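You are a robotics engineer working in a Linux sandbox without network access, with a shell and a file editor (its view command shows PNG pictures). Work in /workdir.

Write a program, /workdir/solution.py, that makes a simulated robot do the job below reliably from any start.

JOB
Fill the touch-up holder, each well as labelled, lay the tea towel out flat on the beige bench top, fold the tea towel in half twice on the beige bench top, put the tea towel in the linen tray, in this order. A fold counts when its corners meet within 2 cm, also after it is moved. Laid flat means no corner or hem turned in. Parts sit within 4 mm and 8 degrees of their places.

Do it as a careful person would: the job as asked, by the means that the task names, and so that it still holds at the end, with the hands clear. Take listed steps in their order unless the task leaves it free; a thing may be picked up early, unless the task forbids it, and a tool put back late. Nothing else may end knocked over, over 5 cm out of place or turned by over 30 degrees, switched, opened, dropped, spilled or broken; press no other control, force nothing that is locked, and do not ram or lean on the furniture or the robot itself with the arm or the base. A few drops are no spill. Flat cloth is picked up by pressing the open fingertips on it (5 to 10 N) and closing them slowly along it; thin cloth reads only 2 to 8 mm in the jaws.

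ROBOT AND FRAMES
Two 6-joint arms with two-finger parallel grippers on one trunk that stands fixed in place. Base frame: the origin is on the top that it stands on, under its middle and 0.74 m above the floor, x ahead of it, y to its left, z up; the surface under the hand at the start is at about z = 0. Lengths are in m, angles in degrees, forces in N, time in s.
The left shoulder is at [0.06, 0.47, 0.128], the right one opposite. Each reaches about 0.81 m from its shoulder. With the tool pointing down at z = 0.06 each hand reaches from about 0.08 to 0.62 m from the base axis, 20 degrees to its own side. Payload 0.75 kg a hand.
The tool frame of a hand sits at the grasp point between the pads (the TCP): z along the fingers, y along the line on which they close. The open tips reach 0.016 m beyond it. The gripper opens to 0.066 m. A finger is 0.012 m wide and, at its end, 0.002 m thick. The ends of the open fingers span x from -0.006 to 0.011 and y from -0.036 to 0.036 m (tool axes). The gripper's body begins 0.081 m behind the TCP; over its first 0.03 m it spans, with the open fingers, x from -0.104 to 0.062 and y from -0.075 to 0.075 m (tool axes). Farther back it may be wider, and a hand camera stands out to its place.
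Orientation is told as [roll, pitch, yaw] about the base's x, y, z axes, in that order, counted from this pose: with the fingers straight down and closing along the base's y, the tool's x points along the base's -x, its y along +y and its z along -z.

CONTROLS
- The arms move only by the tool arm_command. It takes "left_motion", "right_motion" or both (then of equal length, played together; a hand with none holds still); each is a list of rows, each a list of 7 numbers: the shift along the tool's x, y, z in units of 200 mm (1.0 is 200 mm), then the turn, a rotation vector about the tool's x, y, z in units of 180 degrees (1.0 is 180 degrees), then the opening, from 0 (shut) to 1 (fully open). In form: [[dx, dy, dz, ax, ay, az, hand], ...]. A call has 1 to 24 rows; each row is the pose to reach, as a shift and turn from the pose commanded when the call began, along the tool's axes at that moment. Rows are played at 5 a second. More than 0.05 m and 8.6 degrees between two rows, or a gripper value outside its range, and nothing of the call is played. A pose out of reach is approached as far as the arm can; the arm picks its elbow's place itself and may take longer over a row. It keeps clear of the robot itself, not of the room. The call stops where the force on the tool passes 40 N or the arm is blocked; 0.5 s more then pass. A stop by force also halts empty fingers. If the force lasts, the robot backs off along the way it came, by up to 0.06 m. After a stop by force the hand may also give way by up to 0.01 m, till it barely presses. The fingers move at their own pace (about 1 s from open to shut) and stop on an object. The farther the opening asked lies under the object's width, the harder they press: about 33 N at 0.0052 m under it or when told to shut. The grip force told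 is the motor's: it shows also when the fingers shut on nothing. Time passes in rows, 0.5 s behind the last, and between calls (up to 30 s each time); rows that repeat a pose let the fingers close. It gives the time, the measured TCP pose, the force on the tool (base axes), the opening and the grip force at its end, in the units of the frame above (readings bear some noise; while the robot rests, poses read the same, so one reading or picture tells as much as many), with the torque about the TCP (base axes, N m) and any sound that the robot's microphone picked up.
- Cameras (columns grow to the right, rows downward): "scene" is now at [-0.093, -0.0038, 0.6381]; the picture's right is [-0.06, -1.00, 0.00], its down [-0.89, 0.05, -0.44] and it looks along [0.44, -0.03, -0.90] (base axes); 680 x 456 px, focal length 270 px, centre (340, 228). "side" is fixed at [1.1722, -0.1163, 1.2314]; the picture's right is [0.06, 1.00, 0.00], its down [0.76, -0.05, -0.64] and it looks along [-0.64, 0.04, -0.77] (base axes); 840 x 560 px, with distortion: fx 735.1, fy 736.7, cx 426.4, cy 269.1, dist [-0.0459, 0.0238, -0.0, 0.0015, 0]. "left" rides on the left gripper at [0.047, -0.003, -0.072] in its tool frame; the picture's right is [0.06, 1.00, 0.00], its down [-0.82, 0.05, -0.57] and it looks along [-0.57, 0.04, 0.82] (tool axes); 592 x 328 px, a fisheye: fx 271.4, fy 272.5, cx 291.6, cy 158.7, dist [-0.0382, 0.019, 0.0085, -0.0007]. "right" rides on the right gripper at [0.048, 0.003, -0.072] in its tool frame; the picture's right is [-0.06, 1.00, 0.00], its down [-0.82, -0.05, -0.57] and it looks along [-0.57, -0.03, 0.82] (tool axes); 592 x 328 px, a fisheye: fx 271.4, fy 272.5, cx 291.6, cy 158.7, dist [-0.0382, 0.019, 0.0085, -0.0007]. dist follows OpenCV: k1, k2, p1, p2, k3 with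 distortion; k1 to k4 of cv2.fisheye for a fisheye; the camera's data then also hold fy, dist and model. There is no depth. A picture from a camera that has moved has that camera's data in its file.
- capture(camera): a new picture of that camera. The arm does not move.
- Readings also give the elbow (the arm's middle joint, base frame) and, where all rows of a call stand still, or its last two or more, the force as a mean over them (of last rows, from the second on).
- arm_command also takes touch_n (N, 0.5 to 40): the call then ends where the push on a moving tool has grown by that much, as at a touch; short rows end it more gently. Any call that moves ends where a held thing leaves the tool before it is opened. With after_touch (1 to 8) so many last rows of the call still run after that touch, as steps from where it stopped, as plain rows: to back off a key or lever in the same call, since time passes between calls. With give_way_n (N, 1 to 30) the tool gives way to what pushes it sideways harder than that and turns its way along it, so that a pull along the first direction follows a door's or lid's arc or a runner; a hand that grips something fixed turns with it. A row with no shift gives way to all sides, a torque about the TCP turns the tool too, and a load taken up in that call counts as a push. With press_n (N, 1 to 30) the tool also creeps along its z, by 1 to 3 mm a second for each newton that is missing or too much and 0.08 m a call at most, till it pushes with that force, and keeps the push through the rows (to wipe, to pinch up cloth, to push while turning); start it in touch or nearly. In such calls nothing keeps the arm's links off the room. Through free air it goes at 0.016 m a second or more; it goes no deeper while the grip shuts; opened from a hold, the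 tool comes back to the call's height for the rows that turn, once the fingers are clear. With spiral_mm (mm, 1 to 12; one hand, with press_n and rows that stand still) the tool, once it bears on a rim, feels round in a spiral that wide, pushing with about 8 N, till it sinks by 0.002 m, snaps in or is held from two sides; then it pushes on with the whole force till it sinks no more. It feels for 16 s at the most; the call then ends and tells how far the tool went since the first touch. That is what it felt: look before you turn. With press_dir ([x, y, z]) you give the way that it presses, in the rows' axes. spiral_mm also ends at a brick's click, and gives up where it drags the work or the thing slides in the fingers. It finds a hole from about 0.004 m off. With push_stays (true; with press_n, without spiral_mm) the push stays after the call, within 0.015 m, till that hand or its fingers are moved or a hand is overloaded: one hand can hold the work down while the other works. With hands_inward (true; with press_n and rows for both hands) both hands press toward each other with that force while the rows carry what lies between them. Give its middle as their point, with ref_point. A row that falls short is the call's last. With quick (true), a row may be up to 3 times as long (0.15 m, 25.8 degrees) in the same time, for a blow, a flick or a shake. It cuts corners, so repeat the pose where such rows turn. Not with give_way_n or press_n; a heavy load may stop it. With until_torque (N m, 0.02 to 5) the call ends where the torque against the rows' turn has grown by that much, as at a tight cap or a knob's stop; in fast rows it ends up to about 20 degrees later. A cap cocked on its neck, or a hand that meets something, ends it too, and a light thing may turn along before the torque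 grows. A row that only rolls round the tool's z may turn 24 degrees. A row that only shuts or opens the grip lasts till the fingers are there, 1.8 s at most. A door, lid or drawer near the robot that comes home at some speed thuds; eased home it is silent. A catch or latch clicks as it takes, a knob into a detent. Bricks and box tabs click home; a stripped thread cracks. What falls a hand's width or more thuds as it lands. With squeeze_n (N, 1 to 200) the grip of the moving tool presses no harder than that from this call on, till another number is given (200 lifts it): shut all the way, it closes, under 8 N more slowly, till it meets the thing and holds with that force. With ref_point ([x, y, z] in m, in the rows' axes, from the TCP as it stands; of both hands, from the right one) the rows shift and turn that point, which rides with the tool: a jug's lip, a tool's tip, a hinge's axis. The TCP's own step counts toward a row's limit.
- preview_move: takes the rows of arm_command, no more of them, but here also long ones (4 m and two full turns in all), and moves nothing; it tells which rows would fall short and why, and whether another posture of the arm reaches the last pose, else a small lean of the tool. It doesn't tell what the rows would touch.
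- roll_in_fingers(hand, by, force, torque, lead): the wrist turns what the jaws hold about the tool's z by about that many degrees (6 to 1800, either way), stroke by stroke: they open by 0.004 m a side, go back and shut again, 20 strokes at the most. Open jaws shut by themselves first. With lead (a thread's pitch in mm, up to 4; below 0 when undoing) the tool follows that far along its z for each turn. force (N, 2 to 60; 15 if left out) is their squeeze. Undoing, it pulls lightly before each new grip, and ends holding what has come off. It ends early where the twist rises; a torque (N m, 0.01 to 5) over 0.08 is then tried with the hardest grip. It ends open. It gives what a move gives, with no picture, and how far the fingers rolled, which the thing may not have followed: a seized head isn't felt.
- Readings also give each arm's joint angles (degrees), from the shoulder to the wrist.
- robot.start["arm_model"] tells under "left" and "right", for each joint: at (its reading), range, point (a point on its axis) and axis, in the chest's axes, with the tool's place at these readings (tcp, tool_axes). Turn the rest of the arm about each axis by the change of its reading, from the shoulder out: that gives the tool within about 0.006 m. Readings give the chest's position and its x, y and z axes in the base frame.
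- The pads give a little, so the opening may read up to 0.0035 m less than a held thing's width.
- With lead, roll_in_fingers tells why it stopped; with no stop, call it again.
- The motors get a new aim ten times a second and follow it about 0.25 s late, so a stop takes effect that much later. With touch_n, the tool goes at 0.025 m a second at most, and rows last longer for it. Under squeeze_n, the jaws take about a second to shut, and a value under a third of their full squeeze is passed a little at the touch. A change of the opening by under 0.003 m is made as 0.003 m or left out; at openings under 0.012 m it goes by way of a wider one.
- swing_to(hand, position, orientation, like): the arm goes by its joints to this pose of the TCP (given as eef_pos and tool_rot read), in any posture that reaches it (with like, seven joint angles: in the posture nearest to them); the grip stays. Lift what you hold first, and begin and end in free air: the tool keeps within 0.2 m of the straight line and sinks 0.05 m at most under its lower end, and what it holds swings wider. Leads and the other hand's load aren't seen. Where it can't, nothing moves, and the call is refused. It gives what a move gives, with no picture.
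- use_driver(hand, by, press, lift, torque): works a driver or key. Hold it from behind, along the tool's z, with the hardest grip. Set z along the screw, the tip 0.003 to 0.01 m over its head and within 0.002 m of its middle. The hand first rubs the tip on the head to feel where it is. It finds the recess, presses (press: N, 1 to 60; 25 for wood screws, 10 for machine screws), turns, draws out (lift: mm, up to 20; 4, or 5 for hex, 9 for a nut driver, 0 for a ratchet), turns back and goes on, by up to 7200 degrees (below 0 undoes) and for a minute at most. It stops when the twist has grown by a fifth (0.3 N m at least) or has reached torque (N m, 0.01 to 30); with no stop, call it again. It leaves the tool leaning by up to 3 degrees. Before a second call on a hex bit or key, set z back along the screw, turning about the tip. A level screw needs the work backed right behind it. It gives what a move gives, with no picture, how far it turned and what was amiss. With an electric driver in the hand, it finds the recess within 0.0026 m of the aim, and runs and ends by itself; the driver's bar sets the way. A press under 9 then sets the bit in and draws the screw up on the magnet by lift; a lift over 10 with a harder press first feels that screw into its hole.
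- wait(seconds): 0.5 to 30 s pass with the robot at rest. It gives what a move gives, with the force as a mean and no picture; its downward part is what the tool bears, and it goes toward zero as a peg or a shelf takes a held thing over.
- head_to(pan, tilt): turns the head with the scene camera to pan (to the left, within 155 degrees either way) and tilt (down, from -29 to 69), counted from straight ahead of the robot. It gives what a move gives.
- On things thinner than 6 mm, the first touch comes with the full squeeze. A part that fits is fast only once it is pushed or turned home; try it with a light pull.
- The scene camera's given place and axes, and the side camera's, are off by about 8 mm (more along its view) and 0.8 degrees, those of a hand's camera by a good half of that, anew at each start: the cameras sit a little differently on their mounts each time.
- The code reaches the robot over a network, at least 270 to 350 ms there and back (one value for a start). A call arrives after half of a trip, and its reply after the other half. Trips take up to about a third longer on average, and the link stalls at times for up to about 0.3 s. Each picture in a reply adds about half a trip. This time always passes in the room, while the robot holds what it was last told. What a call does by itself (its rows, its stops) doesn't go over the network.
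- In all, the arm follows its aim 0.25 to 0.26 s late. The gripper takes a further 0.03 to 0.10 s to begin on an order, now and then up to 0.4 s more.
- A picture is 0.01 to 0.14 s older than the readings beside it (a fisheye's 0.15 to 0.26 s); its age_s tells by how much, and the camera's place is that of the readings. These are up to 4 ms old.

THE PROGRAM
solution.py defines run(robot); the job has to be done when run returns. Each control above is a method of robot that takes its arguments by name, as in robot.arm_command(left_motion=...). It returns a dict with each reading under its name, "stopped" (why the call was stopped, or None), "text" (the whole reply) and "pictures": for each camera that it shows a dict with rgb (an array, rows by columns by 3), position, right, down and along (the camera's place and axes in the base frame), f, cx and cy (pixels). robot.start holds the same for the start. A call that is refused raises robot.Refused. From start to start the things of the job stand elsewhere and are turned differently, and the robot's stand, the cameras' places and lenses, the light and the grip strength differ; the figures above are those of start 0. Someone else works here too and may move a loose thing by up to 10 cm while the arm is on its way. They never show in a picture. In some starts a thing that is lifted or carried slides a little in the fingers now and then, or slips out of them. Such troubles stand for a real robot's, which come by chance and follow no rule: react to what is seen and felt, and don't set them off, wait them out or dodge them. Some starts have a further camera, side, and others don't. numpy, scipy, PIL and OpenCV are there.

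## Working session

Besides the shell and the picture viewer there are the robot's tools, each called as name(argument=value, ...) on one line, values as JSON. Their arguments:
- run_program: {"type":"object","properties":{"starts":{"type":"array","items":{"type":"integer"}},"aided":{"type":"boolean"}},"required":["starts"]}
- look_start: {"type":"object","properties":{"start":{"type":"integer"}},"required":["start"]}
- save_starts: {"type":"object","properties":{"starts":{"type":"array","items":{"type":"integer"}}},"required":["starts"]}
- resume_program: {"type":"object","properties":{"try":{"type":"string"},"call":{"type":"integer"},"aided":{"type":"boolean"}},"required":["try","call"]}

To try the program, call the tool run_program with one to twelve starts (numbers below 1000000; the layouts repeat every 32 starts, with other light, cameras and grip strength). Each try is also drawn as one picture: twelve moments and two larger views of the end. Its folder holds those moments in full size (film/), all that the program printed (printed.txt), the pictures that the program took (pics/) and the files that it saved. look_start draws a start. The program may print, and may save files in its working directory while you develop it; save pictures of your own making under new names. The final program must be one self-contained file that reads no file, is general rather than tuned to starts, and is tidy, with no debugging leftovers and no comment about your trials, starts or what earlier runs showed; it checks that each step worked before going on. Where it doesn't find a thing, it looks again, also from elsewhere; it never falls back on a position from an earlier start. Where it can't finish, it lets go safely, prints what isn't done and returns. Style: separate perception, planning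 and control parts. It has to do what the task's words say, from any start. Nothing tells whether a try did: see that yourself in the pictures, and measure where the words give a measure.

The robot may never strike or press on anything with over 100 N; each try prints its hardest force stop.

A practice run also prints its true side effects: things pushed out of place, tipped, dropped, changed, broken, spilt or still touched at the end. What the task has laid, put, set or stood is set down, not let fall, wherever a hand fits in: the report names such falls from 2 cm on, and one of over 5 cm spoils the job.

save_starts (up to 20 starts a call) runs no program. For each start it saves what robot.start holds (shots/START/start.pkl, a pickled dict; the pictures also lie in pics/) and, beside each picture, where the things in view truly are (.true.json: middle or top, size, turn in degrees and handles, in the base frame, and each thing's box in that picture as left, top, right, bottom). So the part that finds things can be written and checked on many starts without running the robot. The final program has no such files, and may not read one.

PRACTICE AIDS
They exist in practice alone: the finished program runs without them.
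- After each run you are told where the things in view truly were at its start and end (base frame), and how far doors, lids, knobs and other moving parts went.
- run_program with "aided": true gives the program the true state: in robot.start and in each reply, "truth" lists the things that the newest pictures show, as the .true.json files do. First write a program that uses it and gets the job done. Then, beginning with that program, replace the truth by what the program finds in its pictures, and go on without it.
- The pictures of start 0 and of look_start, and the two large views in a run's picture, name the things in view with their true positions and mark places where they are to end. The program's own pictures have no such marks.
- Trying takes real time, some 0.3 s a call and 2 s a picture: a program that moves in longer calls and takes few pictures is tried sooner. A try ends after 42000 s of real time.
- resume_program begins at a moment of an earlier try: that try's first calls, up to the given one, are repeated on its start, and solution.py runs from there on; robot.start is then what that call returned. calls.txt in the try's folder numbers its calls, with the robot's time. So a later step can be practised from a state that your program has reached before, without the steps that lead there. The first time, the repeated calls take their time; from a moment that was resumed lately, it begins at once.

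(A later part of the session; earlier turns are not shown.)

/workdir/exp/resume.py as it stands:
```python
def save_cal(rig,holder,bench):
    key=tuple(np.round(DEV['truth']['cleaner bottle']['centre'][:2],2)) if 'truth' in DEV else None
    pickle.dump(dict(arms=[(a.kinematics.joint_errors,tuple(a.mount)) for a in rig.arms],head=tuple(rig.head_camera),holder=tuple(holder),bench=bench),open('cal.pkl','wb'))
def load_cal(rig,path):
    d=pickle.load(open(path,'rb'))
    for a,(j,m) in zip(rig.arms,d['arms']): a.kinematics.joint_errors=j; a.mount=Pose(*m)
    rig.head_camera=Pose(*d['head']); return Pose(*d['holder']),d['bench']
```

```bash
cd /workdir && for f in exp/tw4.py exp/tw5.py exp/tw7.py exp/e19.py exp/e21.py exp/e22.py exp/e24.py; do echo "#### $f"; cat $f; done | cut -c1-240 | head -c 29000
```

```text
#### exp/tw4.py
exec(open('/workdir/exp/tw3.py').read())
from scipy.spatial import cKDTree
class Room(Obstacles):
    def __init__(self,arms,holder,tray):
        super().__init__(arms,holder,{k:seat_in(holder,k) for k in KINDS}); self.tray=tray
    def clearance(self,points):
        local=(points-self.tray.p)@self.tray.R; out=(np.abs(local[:,:2])-[0.1485,0.1185]).max(axis=1)
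        return min(super().clearance(points),np.hypot(np.maximum(abs(out)-0.002,0),np.maximum(local[:,2]-0.03,0)).min())
HAND_TREE=cKDTree(hand_skin(0.04)); HAND_FEW=hand_skin(0.04)[::3]
def link_pts(K,pose):
    e,w,_=K.links(K.inverse(pose)); return np.vstack([np.linspace(K.shoulder,e,6),np.linspace(e,w,7)])
def apart(Ka,a,Kb,b):
    la,lb=link_pts(Ka,a),link_pts(Kb,b)
    return min(HAND_TREE.query((placed(a,HAND_FEW)-b.p)@b.R,distance_upper_bound=0.06)[0].min(),HAND_TREE.query((la-b.p)@b.R)[0].min()-0.05,
               HAND_TREE.query((lb-a.p)@a.R)[0].min()-0.05,length(la[:,None]-lb).min()-0.10)
def room_for(K,pose,gap):
    return min(ROOM.clearance(placed(pose,hand_skin(round(gap,3)))),length(link_pts(K,pose)[:,:2]).min()-0.085)
def setup(robot,cal='/workdir/runs/016_start0/cal.pkl'):
    global ROOM
    rig,holder,bench=begin(robot,cal); rig.capture('side'); T=DEV['truth']; t=T['linen tray']; h=T['touch-up holder']
    ROOM=Room([a.kinematics for a in rig.arms],flat_pose(h['centre'][:2],np.radians(h['yaw']-90)),flat_pose(t['centre'][:2],np.radians(t['yaw']-90)))
    return rig
def plan_pinch(rig,a,centre,u,gap,slack=0,then=None,z=0.0,avoid=True):
    """then: (yaw change, place) that the hand has to get to afterwards"""
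    K=a.kinematics; b=rig.other(a); opts=[]
    for dev in np.radians(np.arange(-slack,slack+1,15)):
        for flip in (0,np.pi):
            yaw=heading(u)+np.pi/2+dev+flip; r=wrap(yaw-K.azimuth(centre))
            r2=r if then is None else r+then[0]-wrap(K.azimuth(then[1])-K.azimuth(centre))
            if max(abs(r),abs(r2))>2.75: continue
            for lean in np.radians(np.arange(-40,41,5)):
                opts.append((2*abs(dev)+abs(lean)+0.1*max(abs(r),abs(r2)),tool_at(at(centre,z),pointing_down(yaw,lean)),dev,lean,r))
    for cost,g,dev,lean,r in sorted(opts,key=lambda o:o[0]):
        if min(K.margin(g),K.margin(raised(g,g.p[2]+0.05)))>0.10 and room_for(K,g,gap)>0.008 and (not avoid or apart(K,g,b.kinematics,b.aim)>0.015):
            log('   plan',a.side,centre,'dev/lean/roll',np.degrees([dev,lean,r]).round(),'room %.3f apart %.3f'%(room_for(K,g,gap),apart(K,g,b.kinematics,b.aim))); return g
    raise Trouble('no pinch for %s at %s'%(a.side,centre))
def hold_pose(K,p,yaw,least=0.0):
    for lean in np.arange(least,2.0,0.03):
        g=tool_at(p,pointing_down(yaw,lean,K.azimuth(p)))
        if K.margin(g)>0.15: return g
    raise Trouble('out of reach %s'%p)
def approach(rig,a,g,gap,high):
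    K=a.kinematics; over=raised(g,g.p[2]+0.035)
    if length(a.aim.p[:2]-g.p[:2])>0.06 or length(turn_between(a.aim.R,g.R))>0.5:
        s=raised(a.aim,max(a.aim.p[2],high)); route=[s]+arc(K,s,hold_pose(K,at(placed(g,FINGERTIP),high-0.016),yaw_of(g.R)))+[over]
    else: route=[raised(a.aim,max(a.aim.p[2],over.p[2])),over]
    b=rig.other(a); log('   route room %.3f apart %.3f'%(min(room_for(K,p,gap) for p in route),min(apart(K,p,b.kinematics,b.aim) for p in route)))
    rig.move(a,*route,gap=gap,rest=2); rig.regain_command(a)
def take(rig,a,centre,u,gap,press=6,high=0.15,squeeze=12,lift=0.03,deeper=0.0,step=0.005,**kw):
    for k in range(3):
        g=plan_pinch(rig,a,centre,u,gap,**kw); approach(rig,a,g,gap,high); touch(rig,a,g); z0=tip(a)[2]
        for _ in range(5):
            if not rig.grip([a],0.0,rows=max(1,int(a.gap/step)),press_n=press,press_dir=down(a),squeeze_n=squeeze): break
        p=tip(a); g1=a.gap; rise(rig,a,lift,rest=2)
        log('   take',a.side,'try',k,'gap',gap,'->',g1,a.gap,'z0 %.1f'%(z0*1000),'at',((p-at(centre,0))*1000).round())
        if a.gap>0.001: return p
        gap=min(FULL_GAP,gap+0.008); press+=1.5; centre=centre+deeper
    snap(rig,'missed'); raise Trouble('missed')
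def pair_route(rig,ways,fine=0.04):
    """ways: (left tip, right tip, yaw change from now)"""
    L,R=rig.arms; y0=[yaw_of(a.aim.R) for a in rig.arms]; last=[placed(a.aim,FINGERTIP) for a in rig.arms]+[0.0]; out={L:[],R:[]}; worst=[1,1]
    for w in ways:
        w=[np.array(w[0],float),np.array(w[1],float),w[2] if len(w)>2 else last[2]]; n=int(max(length(w[0]-last[0]),length(w[1]-last[1]))/fine)+1
        for t in np.arange(1,n+1)/n:
            pl,pr,dy=(p+t*(q-p) for p,q in zip(last,w))
            for least in np.arange(0,0.8,0.05):
                gl,gr=hold_pose(L.kinematics,pl,y0[0]+dy,least),hold_pose(R.kinematics,pr,y0[1]+dy,least); d=apart(L.kinematics,gl,R.kinematics,gr)
                if d>0.02: break
            out[L].append(gl); out[R].append(gr); worst=np.minimum(worst,[d,min(room_for(L.kinematics,gl,0.0),room_for(R.kinematics,gr,0.0))])
        last=w
    log('   pair route apart, room',worst); return out
def both(rig,ways,speed=0.12,**kw): return rig.travel(pair_route(rig,ways),speed=speed,**kw)
def cshow(rig,name):
    ims=[rig.look(a) for a in rig.arms]; show(name,np.hstack([v.rgb[0:280,100:490] for v in ims])); dump(name,[view_state(v) for v in ims])
def zfold(rig,held,free,L0,inset,half,x0,y,turned,name,low=0.03):
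    """held/free: corner numbers or functions giving the points; inset: fingertips from the held hem; lays along +x and comes back"""
    L,R=rig.arms; Lh=L0-inset; H=L0/2
    W=lambda s,z,h=None,dy=None: ([x0+s,y+(h or half),z],[x0+s,y-(h or half),z])+(() if dy is None else (dy,))
    mid=(tip(L)+tip(R))/2; e=(tip(L)-tip(R))*[1,1,0]/2; ways=[]
    for t in (0.25,0.5,0.75,1.0):
        m=at(mid[:2]+(np.array([x0,y])-mid[:2])*t,0.03+(Lh+0.03)*min(1,t*1.25)); q=about_z(turned*max(0,(t-0.4)/0.6))@e
        ways.append((m+q,m-q,turned*max(0,(t-0.4)/0.6)))
    both(rig,ways,speed=0.15,rest=3); snap(rig,name+'hang')
    both(rig,[W(0,Lh+0.02),W(0.06,Lh-0.04),W(H+0.04,Lh-H-0.005)],speed=0.1,rest=2); snap(rig,name+'half')
    c=corners(); tl,tr=free(c); u=unit(tl-tr); f=-left_of(u); m=(tl+tr)/2; log('   bottom hem',tl,tr,'heading %.1f'%np.degrees(heading(f)))
    V=lambda s,z: (at(m+s*f+half*u,z),at(m+s*f-half*u,z))
    r=H-inset; ways=[V(H-r*np.cos(t)*0.97,0.01+r*np.sin(t)*0.93) for t in np.radians([80,65,50,35])]
    both(rig,ways,speed=0.08,rest=1); snap(rig,name+'over'); cshow(rig,name+'overh')
    c=corners(); tl,tr=free(c); u=unit(tl-tr); f=-left_of(u); m=(tl+tr)/2; log('   bottom hem',tl,tr)
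    goal=V(inset,low); err=[tip(a)-placed(a.aim,FINGERTIP) for a in rig.arms]
    both(rig,[(goal[0]-err[0]*[1,1,0],goal[1]-err[1]*[1,1,0])],speed=0.06,rest=1); settle(rig,dict(zip(rig.arms,goal)))
    snap(rig,name+'down'); cshow(rig,name+'downh'); log('   tips off',[((tip(a)-g)*1000).round() for a,g in zip(rig.arms,goal)])
    let_go(rig,[L,R],0.04,0.10); cshow(rig,name+'freeh'); park(rig,L,R); snap(rig,name); pairs(name)
def arc_poses(a,p0,p1,R0,T,tilt,yaw=0.0,height=0.85,z1=0.015,least=0.0):
    """tip from p0 to p1 over an arc; the fingers end pointing back toward the fold by tilt"""
    f=unit((p1-p0)[:2]); span=length((p1-p0)[:2]); out=[]; y0=yaw_of(R0); K=a.kinematics
    for t in T:
        p=at(p0[:2]+f*span*(1-np.cos(np.pi*t))/2,z1+0.015*(1-t)+height*span/2*np.sin(np.pi*t))
        R=pointing_down(y0+yaw*t,tilt*max(0,2*t-0.8)/1.2,heading(-f)); az=K.azimuth(p); ax=np.array([np.sin(az),-np.cos(az),0])
        for lean in np.arange(least,1.5,0.02):
            g=tool_at(p,turn(ax*lean)@R)
            if K.margin(g)>0.12: break
        else: raise Trouble('reach %s %s'%(a.side,p))
        out.append(g)
    log('   arc',a.side,'room %.3f'%min(room_for(K,g,0.0) for g in out)); return out
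def sweep(rig,a,crease,outward,r=0.02,z=0.005,start=150):
    g=plan_pinch(rig,a,crease,outward,0.0,slack=0,z=z,avoid=False); o=at(outward,0)
    P=lambda ang,rr=r: Pose(g.p+rr*(np.cos(ang)*o+np.sin(ang)*UP),g.R)
    s=P(np.radians(start),r*1.5); rig.move(a,raised(a.aim,max(a.aim.p[2],0.075)),raised(s,0.075),gap=0.0,rest=3); rig.regain_command(a)
    rig.home_in(a,s,speed=0.06); e=a.aim.p-a.pose.p
    rig.move(a,*[Pose(P(t).p+e,g.R) for t in np.radians([start,120,90,60,30])],speed=0.04)
    rig.home_in(a,Pose(P(0).p-0.012*UP+0.004*o,g.R),touch_n=5); rig.grip([a],0.0,rows=3,press_n=5,press_dir=down(a)); rise(rig,a,0.07)
def press_drag(rig,moves,press=2,n=5,gap=None):
    """moves: arm -> shift; the arms are in touch"""
    tr={a:[Pose(a.command.p+at(v,0)*k/n,a.command.R) for k in range(1,n+1)] for a,v in moves.items()}
    a=next(iter(moves)); return rig.play(tr,{a:[a.told_gap if gap is None else gap]*n for a in moves},press_n=press,**({} if len(moves)>1 else dict(press_dir=down(a))))
def land(rig,a,spot,u,gap=0.0,high=0.075,z=0.0,**kw):
    g=plan_pinch(rig,a,spot,u,gap,z=z,**kw); approach(rig,a,g,gap,high); touch(rig,a,g); return g
def pull(rig,step=0.003,extra=0.003,most=0.5):
    L,R=rig.arms; lags=[]; ds=[]
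    while length(tip(L)-tip(R))<most:
        u=unit((tip(L)-tip(R))*[1,1,0])
        rig.travel({a:[Pose(a.aim.p+s*step*u,a.aim.R)] for a,s in ((L,1),(R,-1))},speed=0.03,rest=1)
        ds.append(length(tip(L)-tip(R))); lags.append((L.command.p-L.read.p)@u-(R.command.p-R.read.p)@u)
        if min(L.gap,R.gap)<0.0006: log(np.round(ds,3),np.round(lags,4)*1000); snap(rig,'lost'); raise Trouble('lost')
        if len(lags)>2 and lags[-1]-min(lags[1:])>extra: break
    log('   pull',np.round(ds,3),np.round(lags,4)*1000); return ds[-1]
def middle_lift(rig,spots,u,half,shift,name,gap=0.053,squeeze=12,press=6,tilt=0.0,order=None,taut=0.002):
    """spots: arm -> pinch place on the fold line; u: the way the fold edge is led in the end; shift: where the fold edge ends, along u"""
    L,R=rig.arms; P={}; rig.capture('side'); c0=corners()
    for a in order or rig.arms:
        P[a]=take(rig,a,spots[a](),u,gap,lift=0.02,squeeze=squeeze,press=press); tell(rig,'  after pinch',c0)
    cshow(rig,name+'pinched'); U=at(u,0); m=(P[L]+P[R])/2; e=unit(P[L]-P[R])*(length(P[L]-P[R])+taut)/2
    W=lambda s,z:(at(m+e+s*U,z),at(m-e+s*U,z))
    both(rig,[W(0,0.06),W(0,half*0.6),W(shift-half*0.8,half+0.025)],speed=0.1,rest=3); tell(rig,'  lifted'); d=pull(rig); snap(rig,name+'hang'); pairs(name+'hang')
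    e=unit(e)*(d+taut)/2; s0=shift-half-0.005
    both(rig,[W(s0,half+0.005),W(s0+0.05,half-0.035),W(shift-0.035,0.035),W(shift,0.016)],speed=0.08,rest=1); snap(rig,name+'down'); cshow(rig,name+'down')
    rig.grip([L,R],0.03,rows=4); rig.travel({a:[raised(a.aim,0.10)] for a in rig.arms},speed=0.08); cshow(rig,name+'free'); park(rig,L,R); snap(rig,name); pairs(name)
#### exp/tw5.py
exec(open('/workdir/exp/tw4.py').read())
def take2(rig,goals,gap,press=7,squeeze=200,step=0.005,lift=0.02,high=0.15):
    """goals: arm -> pose with tips on the bench; both close together"""
    for a,g in goals.items(): approach(rig,a,g,gap,high)
    for a,g in goals.items(): touch(rig,a,g)
    z0=[tip(a)[2] for a in goals]
    for a,g in goals.items():
        for _ in range(5):
            if not rig.grip([a],0.0,rows=max(1,int(a.gap/step)),press_n=press,press_dir=down(a),squeeze_n=squeeze): break
    log('   take2',[(a.side,a.gap,((tip(a)-placed(g,FINGERTIP))*1000).round()) for a,g in goals.items()],np.round(z0,4))
def in_hand(a,i):
    return ((corners()[i]-tip(a))*1000).round()
def take1(rig,a,g,gap,press=7,squeeze=200,step=0.005,lift=0.015,high=0.15,deeper=0.0):
    for k in range(3):
        approach(rig,a,g,gap,high); touch(rig,a,g); z0=tip(a)[2]
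        for _ in range(5):
            if not rig.grip([a],0.0,rows=max(1,int(a.gap/step)),press_n=press,press_dir=down(a),squeeze_n=squeeze): break
        p=tip(a); g1=a.gap; rise(rig,a,lift,rest=2)
        log('   take',a.side,'try',k,'gap',gap,'->',g1,a.gap,'z0 %.1f'%(z0*1000),'at',((p-placed(g,FINGERTIP))*1000).round(),'margin %.2f'%a.kinematics.margin(g))
        if a.gap>0.001: return p
        press+=1.5; g=Pose(g.p+deeper,g.R)
    snap(rig,'missed'); raise Trouble('missed')
def flip_route(a,p0,p1,yaw,l0,l1,T,height=0.85):
    out=[]; span=length((p1-p0)[:2])
    for t in T:
        s=(1-np.cos(np.pi*t))/2; p=p0+(p1-p0)*s+UP*height*span/2*np.sin(np.pi*t)
        out.append(tool_at(p,pointing_down(yaw,l0+(l1-l0)*min(1,t*1.1))))
    log('   flip',a.side,'margins',np.round([a.kinematics.margin(g) for g in out],2),'room %.3f'%min(room_for(a.kinematics,g,0.0) for g in out),'low %.3f'%placed(out[-1],np.vstack(hand_parts()))[:,2].min()); return out
def close_together(rig,arms,press=7,squeeze=200,step=0.004):
    for _ in range(5):
        n=max(1,int(max(a.gap for a in arms)/step))
        if not rig.grip(arms,0.0,rows=n,press_n=press,squeeze_n=squeeze): break
def mlift(rig,spots,u,half,shift,name,gap=0.042,press=7,squeeze=200,drag=0.03,lean=None):
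    L,R=rig.arms; rig.capture('side'); c0=corners(); G={}
    for a in rig.arms:
        G[a]=plan_pinch(rig,a,spots[a],u,gap); approach(rig,a,G[a],gap,0.15)
    for a in rig.arms: touch(rig,a,G[a]); level(rig,[a],press)
    log('   touched',[((tip(a)-at(spots[a],0))*1000).round(1) for a in rig.arms]); cshow(rig,name+'touch')
    close_together(rig,rig.arms,press,squeeze); log('   closed',[(a.gap,((tip(a)-at(spots[a],0))*1000).round(1)) for a in rig.arms]); tell(rig,'  after pinch',c0)
    P={a:tip(a) for a in rig.arms}
    rig.travel({a:[Pose(a.aim.p+0.03*UP,a.aim.R)] for a in rig.arms},speed=0.1,rest=2)
    for a in rig.arms: rig.regain_command(a)
    log('   gaps',L.gap,R.gap); cshow(rig,name+'pinched'); tell(rig,'  raised',c0)
    if min(L.gap,R.gap)<0.001: snap(rig,'missed'); return
    U=at(u,0); m=(P[L]+P[R])/2; e=unit(P[L]-P[R])*(length(P[L]-P[R])+0.002)/2
    W=lambda s,z:(at(m+e+s*U,z),at(m-e+s*U,z))
    both(rig,[W(0,0.06),W(0,half*0.6),W(0,half+0.025)],speed=0.1,rest=3); tell(rig,'  lifted'); d=pull(rig); snap(rig,name+'hang'); pairs(name+'hang')
    e=unit(e)*(d-0.002)/2; s0=shift-half-drag
    both(rig,[W(s0,half+0.02),W(s0+0.05,half-0.03),W(shift-drag-0.02,0.04),W(shift,0.02)],speed=0.08,rest=1); snap(rig,name+'down'); pairs(name+'down'); cshow(rig,name+'down')
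    rig.grip([L,R],0.05,rows=5); rig.travel({a:[raised(a.aim,0.10)] for a in rig.arms},speed=0.08); cshow(rig,name+'free'); park(rig,L,R); snap(rig,name); pairs(name)
def tilt_of(R): return np.arcsin(R[2,1])
def torque(a): return np.array(DEV['reply'][a.side+'_ft_torque'])
def level(rig,arms,press=6,most=6):
    """presses and turns each hand till both fingertips bear"""
    turns={a:0.0 for a in arms}; hist={a:[] for a in arms}
    for k in range(most):
        tr={}
        for a in arms:
            c=a.command; axis=unit(np.cross(c.R[:,1],UP)); goal=pivoted(c,placed(c,FINGERTIP),np.r_[0,0,0,axis*turns[a]]); tr[a]=[goal]*3
        kw=dict(press_dir=down(arms[0])) if len(arms)==1 else {}
        rig.play(tr,{a:[a.told_gap]*3 for a in arms},press_n=press,**kw,**(dict(push_stays=True) if len(arms)==1 else {}))
        done=True
        for a in arms:
            axis=unit(np.cross(a.pose.R[:,1],UP)); tilt=tilt_of(a.pose.R); cop=-(torque(a)@axis)/max(a.force[2],3)/(a.gap/2)
            hist[a].append('%.2f/%.2f/%.0f'%(np.degrees(tilt),cop,a.force[2]))
            turns[a]=0.0 if abs(cop)<0.45 and abs(tilt)<0.012 else -tilt-np.radians(0.5)*np.clip(cop,-1,1) if tilt*cop>0 else -np.radians(0.5)*np.clip(cop,-1,1)
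            done&=turns[a]==0.0
        if done: break
    for a in arms: log('   level',a.side,*hist[a],'at',tip(a))
#### exp/tw7.py
exec(open('/workdir/exp/tw6.py').read())
def iron(rig,a,t,d,inset=0.028):
    g=plan_pinch(rig,a,t+inset*d,d,0.066); approach(rig,a,g,0.03,0.12); touch(rig,a,g); level(rig,[a],5)
    rig.grip([a],0.066,rows=9,press_n=5,press_dir=down(a)); rise(rig,a)
def lay_frames(end,n,half,tilt,drag=None,low=0.008):
    F=lambda s,z,t: Pose(at(end-s*n,z),about_z(heading(n))@about_y(t))
    top=half-0.012; z1=top-LAY['dip']; s1=z1-0.01+LAY['drag']; k=LAY['hang_tilt']
    return [F(s1+LAY['shallow']+0.015,top+0.022,tilt*k),F(s1+LAY['shallow'],top+0.004,tilt*k),F(s1,z1,tilt*(0.2+0.8*k)),F(LAY['drag']+0.02,0.035,tilt),F(LAY['drag']*0.5,low+0.006,tilt),F(0,low,tilt)]
def lift_frames(base,half,first):
    high=half+0.015; mid=Pose(at(base.p,high),base.R)
    return [base,raised(base,0.03),mid,first]
def plan_mlift(rig,spots,u,gap,half,end,n,tilt,z=0.0,drag=0.04):
    L,R=rig.arms; best=None; m=np.mean(spots,0)
    for sl,sr in (spots,spots[::-1]):
        nn=-left_of(unit(sl-sr)); base=Pose(at(m,z),about_z(heading(nn if n[0]>0 else -nn)))
        fr=lay_frames(end,n,half,tilt,drag); frames=dense(lift_frames(base,half,fr[0])+fr[1:],0.08); opts={}
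        for a,s in ((L,sl),(R,sr)):
            opts[a]=[]
            for c,g in pinch_options(a.kinematics,s,u,gap,z):
                route=[compose(f,relative(base,g)) for f in frames]; mg=min(a.kinematics.margin(p) for p in route)
                q6=np.array([a.kinematics.inverse(p)[5] for p in [g]+route])
                if mg>0.05 and np.abs(np.diff(q6)).max()<2:
                    room=min(room_for(a.kinematics,p,0.0) for p in route); low=placed(route[-1],np.vstack(hand_parts()))[:,2].min()
                    if room>0.008 and low>0.008: opts[a].append((c,g,route,mg,room,low))
            log('   options',a.side,s,len(opts[a]))
        for ol,orr in sorted(itertools.product(opts[L],opts[R]),key=lambda o:o[0][0]+o[1][0]):
            c=ol[0]+orr[0]
            if best and c>=best[0]: break
            d=apart(L.kinematics,ol[1],R.kinematics,orr[1])
            if d>0.02: d=min(d,*(apart(L.kinematics,p,R.kinematics,q) for p,q in zip(ol[2],orr[2])))
            if d>0.02: best=(c,{L:ol[1],R:orr[1]},base,fr,d,ol[3:],orr[3:])
    if best is None: raise Trouble('no plan')
    log('   plan cost %.2f apart %.3f'%(best[0],best[4]),np.round(best[5],3),np.round(best[6],3),[np.degrees([np.arccos(-g.R[2,2]),yaw_of(g.R)]).round() for g in best[1].values()])
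    return best[1:4]
def spread(name):
    c=corners(); D=length(c[:,None]-c)*1000; log(name,'SPREAD 01 %.0f 32 %.0f 03 %.0f 12 %.0f 02 %.0f 13 %.0f'%(D[0,1],D[3,2],D[0,3],D[1,2],D[0,2],D[1,3]),((c-c.mean(0)*[1,1,0])*1000).round().astype(int).tolist(),'top',DEV['truth']['tea tow
def shot(rig,name):
    im=rig.capture('side').rgb[60:500,130:680]; show(name,im); spread(name)
def fold(rig,spots,u,half,end,n,name,gap=0.042,press=6,tilt=np.radians(45),z=0.0,drag=0.04,squeeze=200):
    L,R=rig.arms; rig.capture('side'); c0=corners()
    G,base,fr=plan_mlift(rig,spots,u,gap,half,end,n,tilt,z,drag)
    for a in rig.arms: approach(rig,a,G[a],gap,0.15)
    for a in rig.arms: touch(rig,a,G[a]); level(rig,[a],press)
    cshow(rig,name+'touch'); close_together(rig,rig.arms,press,squeeze)
    log('   closed',[(a.gap,((tip(a)-placed(G[a],FINGERTIP))*1000).round(1)) for a in rig.arms]); tell(rig,'  after pinch',c0)
    P={a:a.pose for a in rig.arms}
    rig.travel({a:[Pose(a.aim.p+0.03*UP,a.aim.R)] for a in rig.arms},speed=0.1,rest=2)
    for a in rig.arms: rig.regain_command(a)
    log('   gaps',L.gap,R.gap)
    if min(L.gap,R.gap)<0.001: snap(rig,'missed'); raise Trouble('missed')
    rel={a:relative(base,P[a]) for a in rig.arms}
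    def follow(frames,**kw): return rig.travel({a:[compose(f,rel[a]) for f in frames] for a in rig.arms},**kw)
    follow(dense(lift_frames(base,half,fr[0])[1:]),speed=0.1,rest=3); pull(rig); shot(rig,name+'hang'); cshow(rig,name+'hang'); log('   tips',tip(L),tip(R))
    rel={a:relative(fr[0],a.aim) for a in rig.arms}
    for a in rig.arms: rel[a].p[1]-=0.002*np.sign(rel[a].p[1])
    if LAY['trace']:
        for f in dense(fr,0.03):
            follow([f],speed=LAY['speed']); rig.capture('side'); t=(tip(L)+tip(R))/2; c=corners()
            log('     tip s,z',((t[:2]-end)@n*1000).round(),(t[2]*1000).round(),'corners behind',((t-c)[:,:2]@n*1000).round(),'z',(c[:,2]*1000).round())
    else: follow(dense(fr),speed=LAY['speed'],rest=1)
    log('   tips',tip(L),tip(R)); shot(rig,name+'down'); cshow(rig,name+'down')
    rig.travel({a:[Pose(a.aim.p+0.006*UP,a.aim.R)] for a in rig.arms},speed=0.01,gap=0.018)
    rig.travel({a:[Pose(a.aim.p+at(0.035*n,0.02),a.aim.R),Pose(a.aim.p+at(0.045*n,0.08),a.aim.R)] for a in rig.arms},speed=0.06)
    rig.travel({a:[Pose(a.aim.p+at(unit(a.aim.p-rig.other(a).aim.p)*0.05,0.05),a.aim.R)] for a in rig.arms}); park(rig,L,R); shot(rig,name)
#### exp/e19.py
exec(open('/workdir/exp/tw3.py').read())
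def run(robot):
    rig,holder,bench=begin(robot,'/workdir/runs/016_start0/cal.pkl'); L,R=rig.arms
    c=tell(rig,'start'); rig.call('wait',seconds=30); tell(rig,'waited',c)
    d=bis(c,1); t=c[1,:2]
    near_look(rig,R,t+0.03*d,'r0')
    g=hover(rig,R,t+0.028*d,d,0.0,high=0.06); touch(rig,R,g); rig.grip([R],0.0,rows=5,press_n=7,press_dir=down(R)); tell(rig,'pressing',c); log(tip(R)); rise(rig,R); tell(rig,'pressed',c)
    near_look(rig,R,t+0.03*d,'r1')
    g=hover(rig,R,t+0.028*d,d,0.035,high=0.06); touch(rig,R,g); rig.grip([R],0.066,rows=8,press_n=5,press_dir=down(R)); tell(rig,'spreading',c); rise(rig,R); tell(rig,'spread',c)
    near_look(rig,R,t+0.03*d,'r2')
    c=corners(); d=bis(c,2); t=c[2,:2]; rig.move(R,raised(R.aim,0.16))
    g=hover(rig,L,t+0.045*d,d,0.0,high=0.13); touch(rig,L,g)
    rig.play({L:[Pose(L.command.p-at(d,0)*s,L.command.R) for s in np.linspace(0.005,0.04,8)]},{L:[0.0]*8},press_n=2,press_dir=down(L)); tell(rig,'wiping',c); rise(rig,L); tell(rig,'wiped',c)
    rig.move(L,raised(L.aim,0.14)); park(rig,L,R); snap(rig,'end')
#### exp/e21.py
exec(open('/workdir/exp/tw4.py').read())
def run(robot):
    rig=setup(robot); L,R=rig.arms; P={}; out,gap,side=0.005,0.045,0.022; M={}
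    for a,i,j,k in ((L,2,3,1),(R,1,0,2)):
        rig.capture('side'); c=corners()[:,:2]; u=unit(c[j]-c[i]); v=unit(c[k]-c[i])
        P[a]=take(rig,a,c[i]+(out+gap/2)*u+side*v,u,gap,deeper=0.004*u,lift=0.02)
    rig.capture('side'); c=corners()[:,:2]; routes={}; G={}; half=pull_taut(rig,step=0.003,extra=0.002); rig.capture('side'); c=corners()[:,:2]
    v=unit(c[3]-c[0]); f=-left_of(v); m=(c[0]+c[3])/2; log('half',half)
    for a,s in ((L,1),(R,-1)):
        G[a]=at(m+(out+gap/2+0.006)*f+s*half*v,0.015); routes[a]=arc_poses(a,tip(a),G[a],a.aim.R,np.linspace(0.1,1,10),np.radians(45))
    rig.travel({a:r[:5] for a,r in routes.items()},speed=0.1); snap(rig,'mid')
    rig.travel({a:r[5:] for a,r in routes.items()},speed=0.1,rest=1); settle(rig,G); snap(rig,'down'); cshow(rig,'down')
    rig.grip([L,R],0.014,rows=3); rig.travel({a:[Pose(a.aim.p-0.03*a.aim.R[:,2],a.aim.R)] for a in rig.arms},speed=0.05); cshow(rig,'free'); snap(rig,'free'); pairs('free')
    for a,i,s in ((L,3,1),(R,0,-1)):
        c=corners()[:,:2]; sweep(rig,a,c[i]+(out+gap/2)*f-s*0.014*v,-f); rig.capture('side'); pairs('swept')
    cshow(rig,'swept'); park(rig,L,R); snap(rig,'end')
#### exp/e22.py
exec(open('/workdir/exp/tw4.py').read())
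def run(robot):
    rig=setup(robot); L,R=rig.arms; P={}; out,gap,side=0.005,0.045,0.022; M={}
    for a,i,j,k in ((L,2,3,1),(R,1,0,2)):
        rig.capture('side'); c=corners()[:,:2]; u=unit(c[j]-c[i]); v=unit(c[k]-c[i])
        P[a]=take(rig,a,c[i]+(out+gap/2)*u+side*v,u,gap,deeper=0.004*u,lift=0.02)
    rig.capture('side'); c=corners()[:,:2]; routes={}; G={}; half=pull_taut(rig,step=0.003,extra=0.002); rig.capture('side'); c=corners()[:,:2]
    v=unit(c[3]-c[0]); f=-left_of(v); m=(c[0]+c[3])/2; log('half',half)
    for a,s in ((L,1),(R,-1)):
        G[a]=at(m+(out+gap/2+0.024)*f+s*half*v,0.015); routes[a]=arc_poses(a,tip(a),G[a],a.aim.R,np.linspace(0.1,1,10),np.radians(0))
    rig.travel(routes,speed=0.1,rest=1); settle(rig,G); c=tell(rig,'down'); cshow(rig,'down')
    rig.grip([L,R],0.05,rows=5); c=tell(rig,'opened'); cshow(rig,'opened'); rig.travel({a:[raised(a.aim,0.08)] for a in rig.arms},speed=0.05); snap(rig,'free'); c=tell(rig,'free')
    for press in (1,4):
        a,i,s=(L,2,1) if press==1 else (R,1,-1)
        c=tell(rig,'before'); land(rig,a,c[i,:2]-0.007*f-s*0.015*v,f,z=0.004); c=tell(rig,'landed',c)
        for k in range(4):
            press_drag(rig,{a:-0.012*f},press); tell(rig,'dragged %d %s'%(press,tip(a)),c)
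        rise(rig,a,0.07); tell(rig,'up',c); snap(rig,'up')
    cshow(rig,'end')
#### exp/e24.py
exec(open('/workdir/exp/tw5.py').read())
def run(robot):
    rig=setup(robot); L,R=rig.arms; P={}; out,gap,side=0.003,0.040,0.008; l0,l1=np.radians([-28,47]); Y={}
    for a,i,j,k in ((L,2,3,1),(R,1,0,2)):
        rig.capture('side'); c=corners()[:,:2]; u=unit(c[j]-c[i]); v=unit(c[k]-c[i]); Y[a]=heading(-u)
        g=tool_at(at(c[i]+(out+gap/2)*v+side*u,0),pointing_down(Y[a],l0))
        P[a]=take1(rig,a,g,gap,deeper=at(0.003*u+0.003*v,0)); rig.capture('side'); log('   corner in hand',in_hand(a,i))
    cshow(rig,'pinched'); half=pull(rig)/2; rig.capture('side'); c=corners()[:,:2]; routes={}; G={}
    v=unit(c[3]-c[0]); f=-left_of(v); m=(c[0]+c[3])/2; log('half',half)
    for a,s in ((L,1),(R,-1)):
        G[a]=at(m+0.008*f+s*half*v,0.018); routes[a]=flip_route(a,tip(a),G[a],Y[a],l0,l1,np.linspace(0.1,1,10))
    rig.travel({a:r[:5] for a,r in routes.items()},speed=0.1); snap(rig,'mid')
    rig.travel({a:r[5:] for a,r in routes.items()},speed=0.1,rest=1); settle(rig,G); snap(rig,'down'); pairs('down'); cshow(rig,'down'); log([in_hand(a,i) for a,i in ((L,2),(R,1))])
    rig.grip([L,R],0.02,rows=4); tell(rig,'opened'); pairs('opened'); cshow(rig,'opened')
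    rig.travel({a:[Pose(a.aim.p-0.04*at(f,0)+0.01*UP,a.aim.R)] for a in rig.arms},speed=0.05); cshow(rig,'free'); snap(rig,'free'); pairs('free')
    park(rig,L,R); snap(rig,'end')
```

```bash
cd /workdir && cat exp/tw3.py | cut -c1-240; sed -n 1,30p exp/tw.py | cut -c1-240; grep -n "def iron" -A14 exp/tw*.py | cut -c1-240
```

```text
exec(open('/workdir/exp/tw2.py').read())
def grab(rig,a,centre,u,gap,press=6,high=0.125,step=0.005,squeeze=None,lift=0.04,z=0.0,tries=3,deeper=None):
    """pinch with retries; returns where the tips were when shut"""
    for k in range(tries):
        ridge=heading(u)+np.pi/2; g=bench_pose(a,centre,ridge,z,slack=0); a.flip=0.0 if abs(wrap(yaw_of(g.R)-ridge))<np.pi/2 else np.pi
        s=raised(a.aim,max(a.aim.p[2],high))
        if k==0: rig.travel({a:[s]+arc(a.kinematics,s,raised(g,high))+[raised(g,g.p[2]+0.035)]},gap=gap)
        else: rig.move(a,raised(g,g.p[2]+0.035),gap=gap,rest=4)
        rig.regain_command(a)
        rig.home_in(a,raised(g,g.p[2]+0.014),speed=0.05)
        rig.home_in(a,raised(g,g.p[2]-0.012),touch_n=5); z0=tip(a)[2]
        for _ in range(5):
            n=max(1,int(a.gap/step)); kw={} if squeeze is None else dict(squeeze_n=squeeze)
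            if not rig.grip([a],0.0,rows=n,press_n=press,press_dir=(-UP@a.command.R).tolist(),**kw): break
        p=tip(a); f=DEV['reply'][a.side+'_grip_force']; g1=a.gap
        rig.shift(a,lift*UP,speed=0.1,rest=2); rig.regain_command(a)
        log('   grab',a.side,'try',k,'gap',gap,'->',g1,a.gap,'force',f,DEV['reply'][a.side+'_grip_force'],'z0 %.1f'%(z0*1000),'at',((p-at(centre,0))*1000).round())
        if a.gap>0.001: return p
        gap=min(FULL_GAP,gap+0.008); press+=1.5
        if deeper is not None: centre=centre+deeper
    snap(rig,'missed'); raise Trouble('missed')
def let_go(rig,arms,gap=0.05,up=0.08):
    rig.grip(arms,gap,rows=4); rig.travel({a:[raised(a.aim,a.aim.p[2]+up)] for a in arms},speed=0.12)
def flat_error():
    return length(corners()-at(rect(),0)).max()
def cycle(rig,pair,y=-0.02,gap=0.05,out=0.010,drop=0.03,squeeze=None):
    L,R=rig.arms; rig.capture('side'); far=corners()[pair[0],0]>0.3; P={}; D={}
    for a,i in zip(rig.arms,pair):
        rig.capture('side'); c=rect(); t=corners()[i,:2]; v=rig.overview(); d=inward(v,corners()[i]) if flat_error()>0.04 else bis(c,i)
        D[a]=d; P[a]=grab(rig,a,t+(out+gap/2)*d,d,gap,deeper=0.004*d,squeeze=squeeze,lift=0.03)
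        if a is L and far: rig.move(L,*keep(L,[tip(L)+[0.0,0.02,0.0]]),speed=0.08)
    x0,s=(0.135,1) if far else (0.435,-1); both=((L,1),(R,-1)); inset=(out+gap)*0.707; hang=0.295-inset; half=0.2175-inset-0.005
    Q=lambda q,xz:[[x0+s*x,y+q*half,z] for x,z in xz]
    rig.travel({a:keep(a,Q(q,[(0.21,0.08),(0.15,0.17),(0.06,0.28),(0,0.33)])) for a,q in both},speed=0.15,rest=2)
    half=pull_taut(rig)-0.003; snap(rig,'hang')
    rig.travel({a:keep(a,Q(q,[(0,hang+0.02),(0.09,hang-0.06),(0.19,hang-0.16),(hang-0.01,0.045),(hang+0.015,drop+0.005)])) for a,q in both},speed=0.1,rest=1)
    settle(rig,{a:at(tip(a),drop) for a in rig.arms}); snap(rig,'down')
    let_go(rig,[L,R],up=0.12); report(rig,'LAID'); snap(rig,'laid')
def pairs(name):
    c=corners(); log(name,'pairs',[(i,j,(c[i]-c[j]).round(3).tolist(),round(float(length(c[i]-c[j])),3)) for i,j in ((0,1),(3,2),(0,3),(1,2))])
def mfold1(rig,s=-1,squeeze=None,gap=0.06):
    L,R=rig.arms; rig.capture('side'); c=rect()
    spots={a:((c[i]+c[j])/2+0.025*unit(c[k]-c[i]),unit(c[j]-c[i])) for a,i,j,k in ((L,3,2,0),(R,0,1,3))}
    P={a:grab(rig,a,*spots[a],gap,squeeze=squeeze,lift=0.025) for a in rig.arms}
    rig.travel({a:keep(a,[P[a]+0.09*UP,P[a]+0.17*UP]) for a in P},speed=0.1,rest=4); snap(rig,'hang1'); pairs('hang1')
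    rig.travel({a:keep(a,[P[a]+[s*x,0,z] for x,z in ((-0.06,0.15),(-0.04,0.115),(0.02,0.065),(0.06,0.025),(0.075,0.015))]) for a in P},speed=0.08,rest=1); snap(rig,'down1')
    let_go(rig,[L,R],0.035,0.14); park(rig,L,R); snap(rig,'fold1'); pairs('fold1')
def mfold2(rig,a,side,s=-1,squeeze=None):
    c=corners()[:,:2]; along=unit(c[3]+c[2]-c[0]-c[1]); centre=c.mean(0)+side*0.070*left_of(along)
    p=grab(rig,a,centre,along,FULL_GAP,press=8,squeeze=squeeze); u=s*at(along,0)
    rig.move(a,*keep(a,[p+0.1*UP,p+0.24*UP]),speed=0.1,rest=4); snap(rig,'hang2'); pairs('hang2')
    rig.move(a,*keep(a,[p+x*u+z*UP for x,z in ((-0.10,0.22),(-0.08,0.18),(0.01,0.10),(0.09,0.03),(0.11,0.018))]),speed=0.08,rest=1); snap(rig,'down2')
    let_go(rig,[a],0.035,0.14); park(rig,a); snap(rig,'fold2'); pairs('fold2')
def hover(rig,a,centre,u,gap,high=0.125,z=0.0,above=0.03):
    g=bench_pose(a,centre,heading(u)+np.pi/2,z,slack=0); s=raised(a.aim,max(a.aim.p[2],high))
    if length(a.aim.p[:2]-g.p[:2])>0.08 or length(turn_between(a.aim.R,g.R))>0.5:
        rig.travel({a:[s]+arc(a.kinematics,s,raised(g,high))+[raised(g,g.p[2]+above)]},gap=gap)
    else: rig.move(a,raised(a.aim,max(a.aim.p[2],g.p[2]+above)),raised(g,g.p[2]+above),gap=gap,rest=4)
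    rig.regain_command(a); return g
def down(a): return (-UP@a.command.R).tolist()
def touch(rig,a,g):
    rig.home_in(a,raised(g,g.p[2]+0.018),speed=0.05)
    rig.home_in(a,raised(g,g.p[2]-0.012),touch_n=5)
def rise(rig,a,dz=0.04,**kw): rig.shift(a,dz*UP,speed=0.1,**kw); rig.regain_command(a)
def near_look(rig,a,p,name,yaw=None,lean=0.0,dist=0.13):
    az=a.kinematics.azimuth(p)
    for l in np.radians(np.arange(np.degrees(lean),70,5)):
        g=looking_at(at(p,0),pointing_down(az if yaw is None else yaw,l),dist)
        while g.p[2]<0.055: g=Pose(g.p-0.005*g.R[:,2],g.R)
        if a.kinematics.margin(g)>0.05: break
    s=raised(a.aim,max(a.aim.p[2],0.06)); rig.move(a,s,*arc(a.kinematics,s,g),gap=FULL_GAP,rest=2)
    v=rig.look(a); show(name,v.rgb[0:250,130:460]); dump(name,view_state(v)); return v
def tell(rig,name,ref=None):
    rig.capture('side'); t=DEV['truth']['tea towel']; c=corners()
    log(name,'corners',(c*1000).round().astype(int).tolist() if ref is None else ((c-ref)*1000).round().astype(int).tolist(),'sides',(length(c-np.roll(c,-1,0))*1000).round(),'open',t['lies_open'],'top',t['top_z']); return c
exec(open('/workdir/exp/resume.py').read())
def begin(robot,cal):
    rig=Rig(robot); holder,bench=load_cal(rig,cal); save_cal(rig,holder,bench)
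    for a in rig.arms: a.told_gap=FULL_GAP if a.gap>0.02 else 0.0
    rig.overview()
    return rig,holder,bench
def corners(): return np.array(DEV['truth']['tea towel']['own_corners'])
def snap(rig,name,cams=('side',)):
    ims=[]
    for c in cams:
        im=rig.capture(c).rgb
        ims.append(im[60:500,130:680] if c=='side' else im)
    H=max(i.shape[0] for i in ims)
    show(name, np.hstack([np.pad(i,((0,H-i.shape[0]),(0,0),(0,0))) for i in ims]))
    t=DEV['truth'].get('tea towel'); c=corners()
    log(name,t['own_corners'],'open',t['lies_open'],'top',t['top_z'],'sides',length(c-np.roll(c,-1,0)).round(3),'diag',length(c[:2]-c[2:]).round(3))
    return c
def state(*arms):
    for a in arms: log('   ',a.side,'pos',a.pose.p,'err',((a.read.p-a.command.p)*1000).round(),'F',a.force,'gap',a.gap)
def cloth_mask(view):
    blue,_=blue_tint(view.colour)
    core=(blue>0.04)&(view.blocked==0)
    return core,blue>-0.075
def cloth_chart(view,centre,reach,cell=0.002,z=0.003):
    ch=Chart.around(centre,reach,cell); col,seen=ch.draw(view,view.colour,z)
    blue,_=blue_tint(col); core=(blue>0.04)&seen
    near=ndimage.distance_transform_edt(~core)*cell<0.008
    m=ndimage.binary_fill_holes(ndimage.binary_opening((blue>-0.075)&near&seen))
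    return ch,col,m
def inward(view,c,z=0.003):
exp/tw7.py:2:def iron(rig,a,t,d,inset=0.028):
exp/tw7.py-3-    g=plan_pinch(rig,a,t+inset*d,d,0.066); approach(rig,a,g,0.03,0.12); touch(rig,a,g); level(rig,[a],5)
exp/tw7.py-4-    rig.grip([a],0.066,rows=9,press_n=5,press_dir=down(a)); rise(rig,a)
exp/tw7.py-5-def lay_frames(end,n,half,tilt,drag=None,low=0.008):
exp/tw7.py-6-    F=lambda s,z,t: Pose(at(end-s*n,z),about_z(heading(n))@about_y(t))
exp/tw7.py-7-    top=half-0.012; z1=top-LAY['dip']; s1=z1-0.01+LAY['drag']; k=LAY['hang_tilt']
exp/tw7.py-8-    return [F(s1+LAY['shallow']+0.015,top+0.022,tilt*k),F(s1+LAY['shallow'],top+0.004,tilt*k),F(s1,z1,tilt*(0.2+0.8*k)),F(LAY['drag']+0.02,0.035,tilt),F(LAY['drag']*0.5,low+0.006,tilt),F(0,low,tilt)]
exp/tw7.py-9-def lift_frames(base,half,first):
exp/tw7.py-10-    high=half+0.015; mid=Pose(at(base.p,high),base.R)
exp/tw7.py-11-    return [base,raised(base,0.03),mid,first]
exp/tw7.py-12-def plan_mlift(rig,spots,u,gap,half,end,n,tilt,z=0.0,drag=0.04):
exp/tw7.py-13-    L,R=rig.arms; best=None; m=np.mean(spots,0)
exp/tw7.py-14-    for sl,sr in (spots,spots[::-1]):
exp/tw7.py-15-        nn=-left_of(unit(sl-sr)); base=Pose(at(m,z),about_z(heading(nn if n[0]>0 else -nn)))
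exp/tw7.py-16-        fr=lay_frames(end,n,half,tilt,drag); frames=dense(lift_frames(base,half,fr[0])+fr[1:],0.08); opts={}
```

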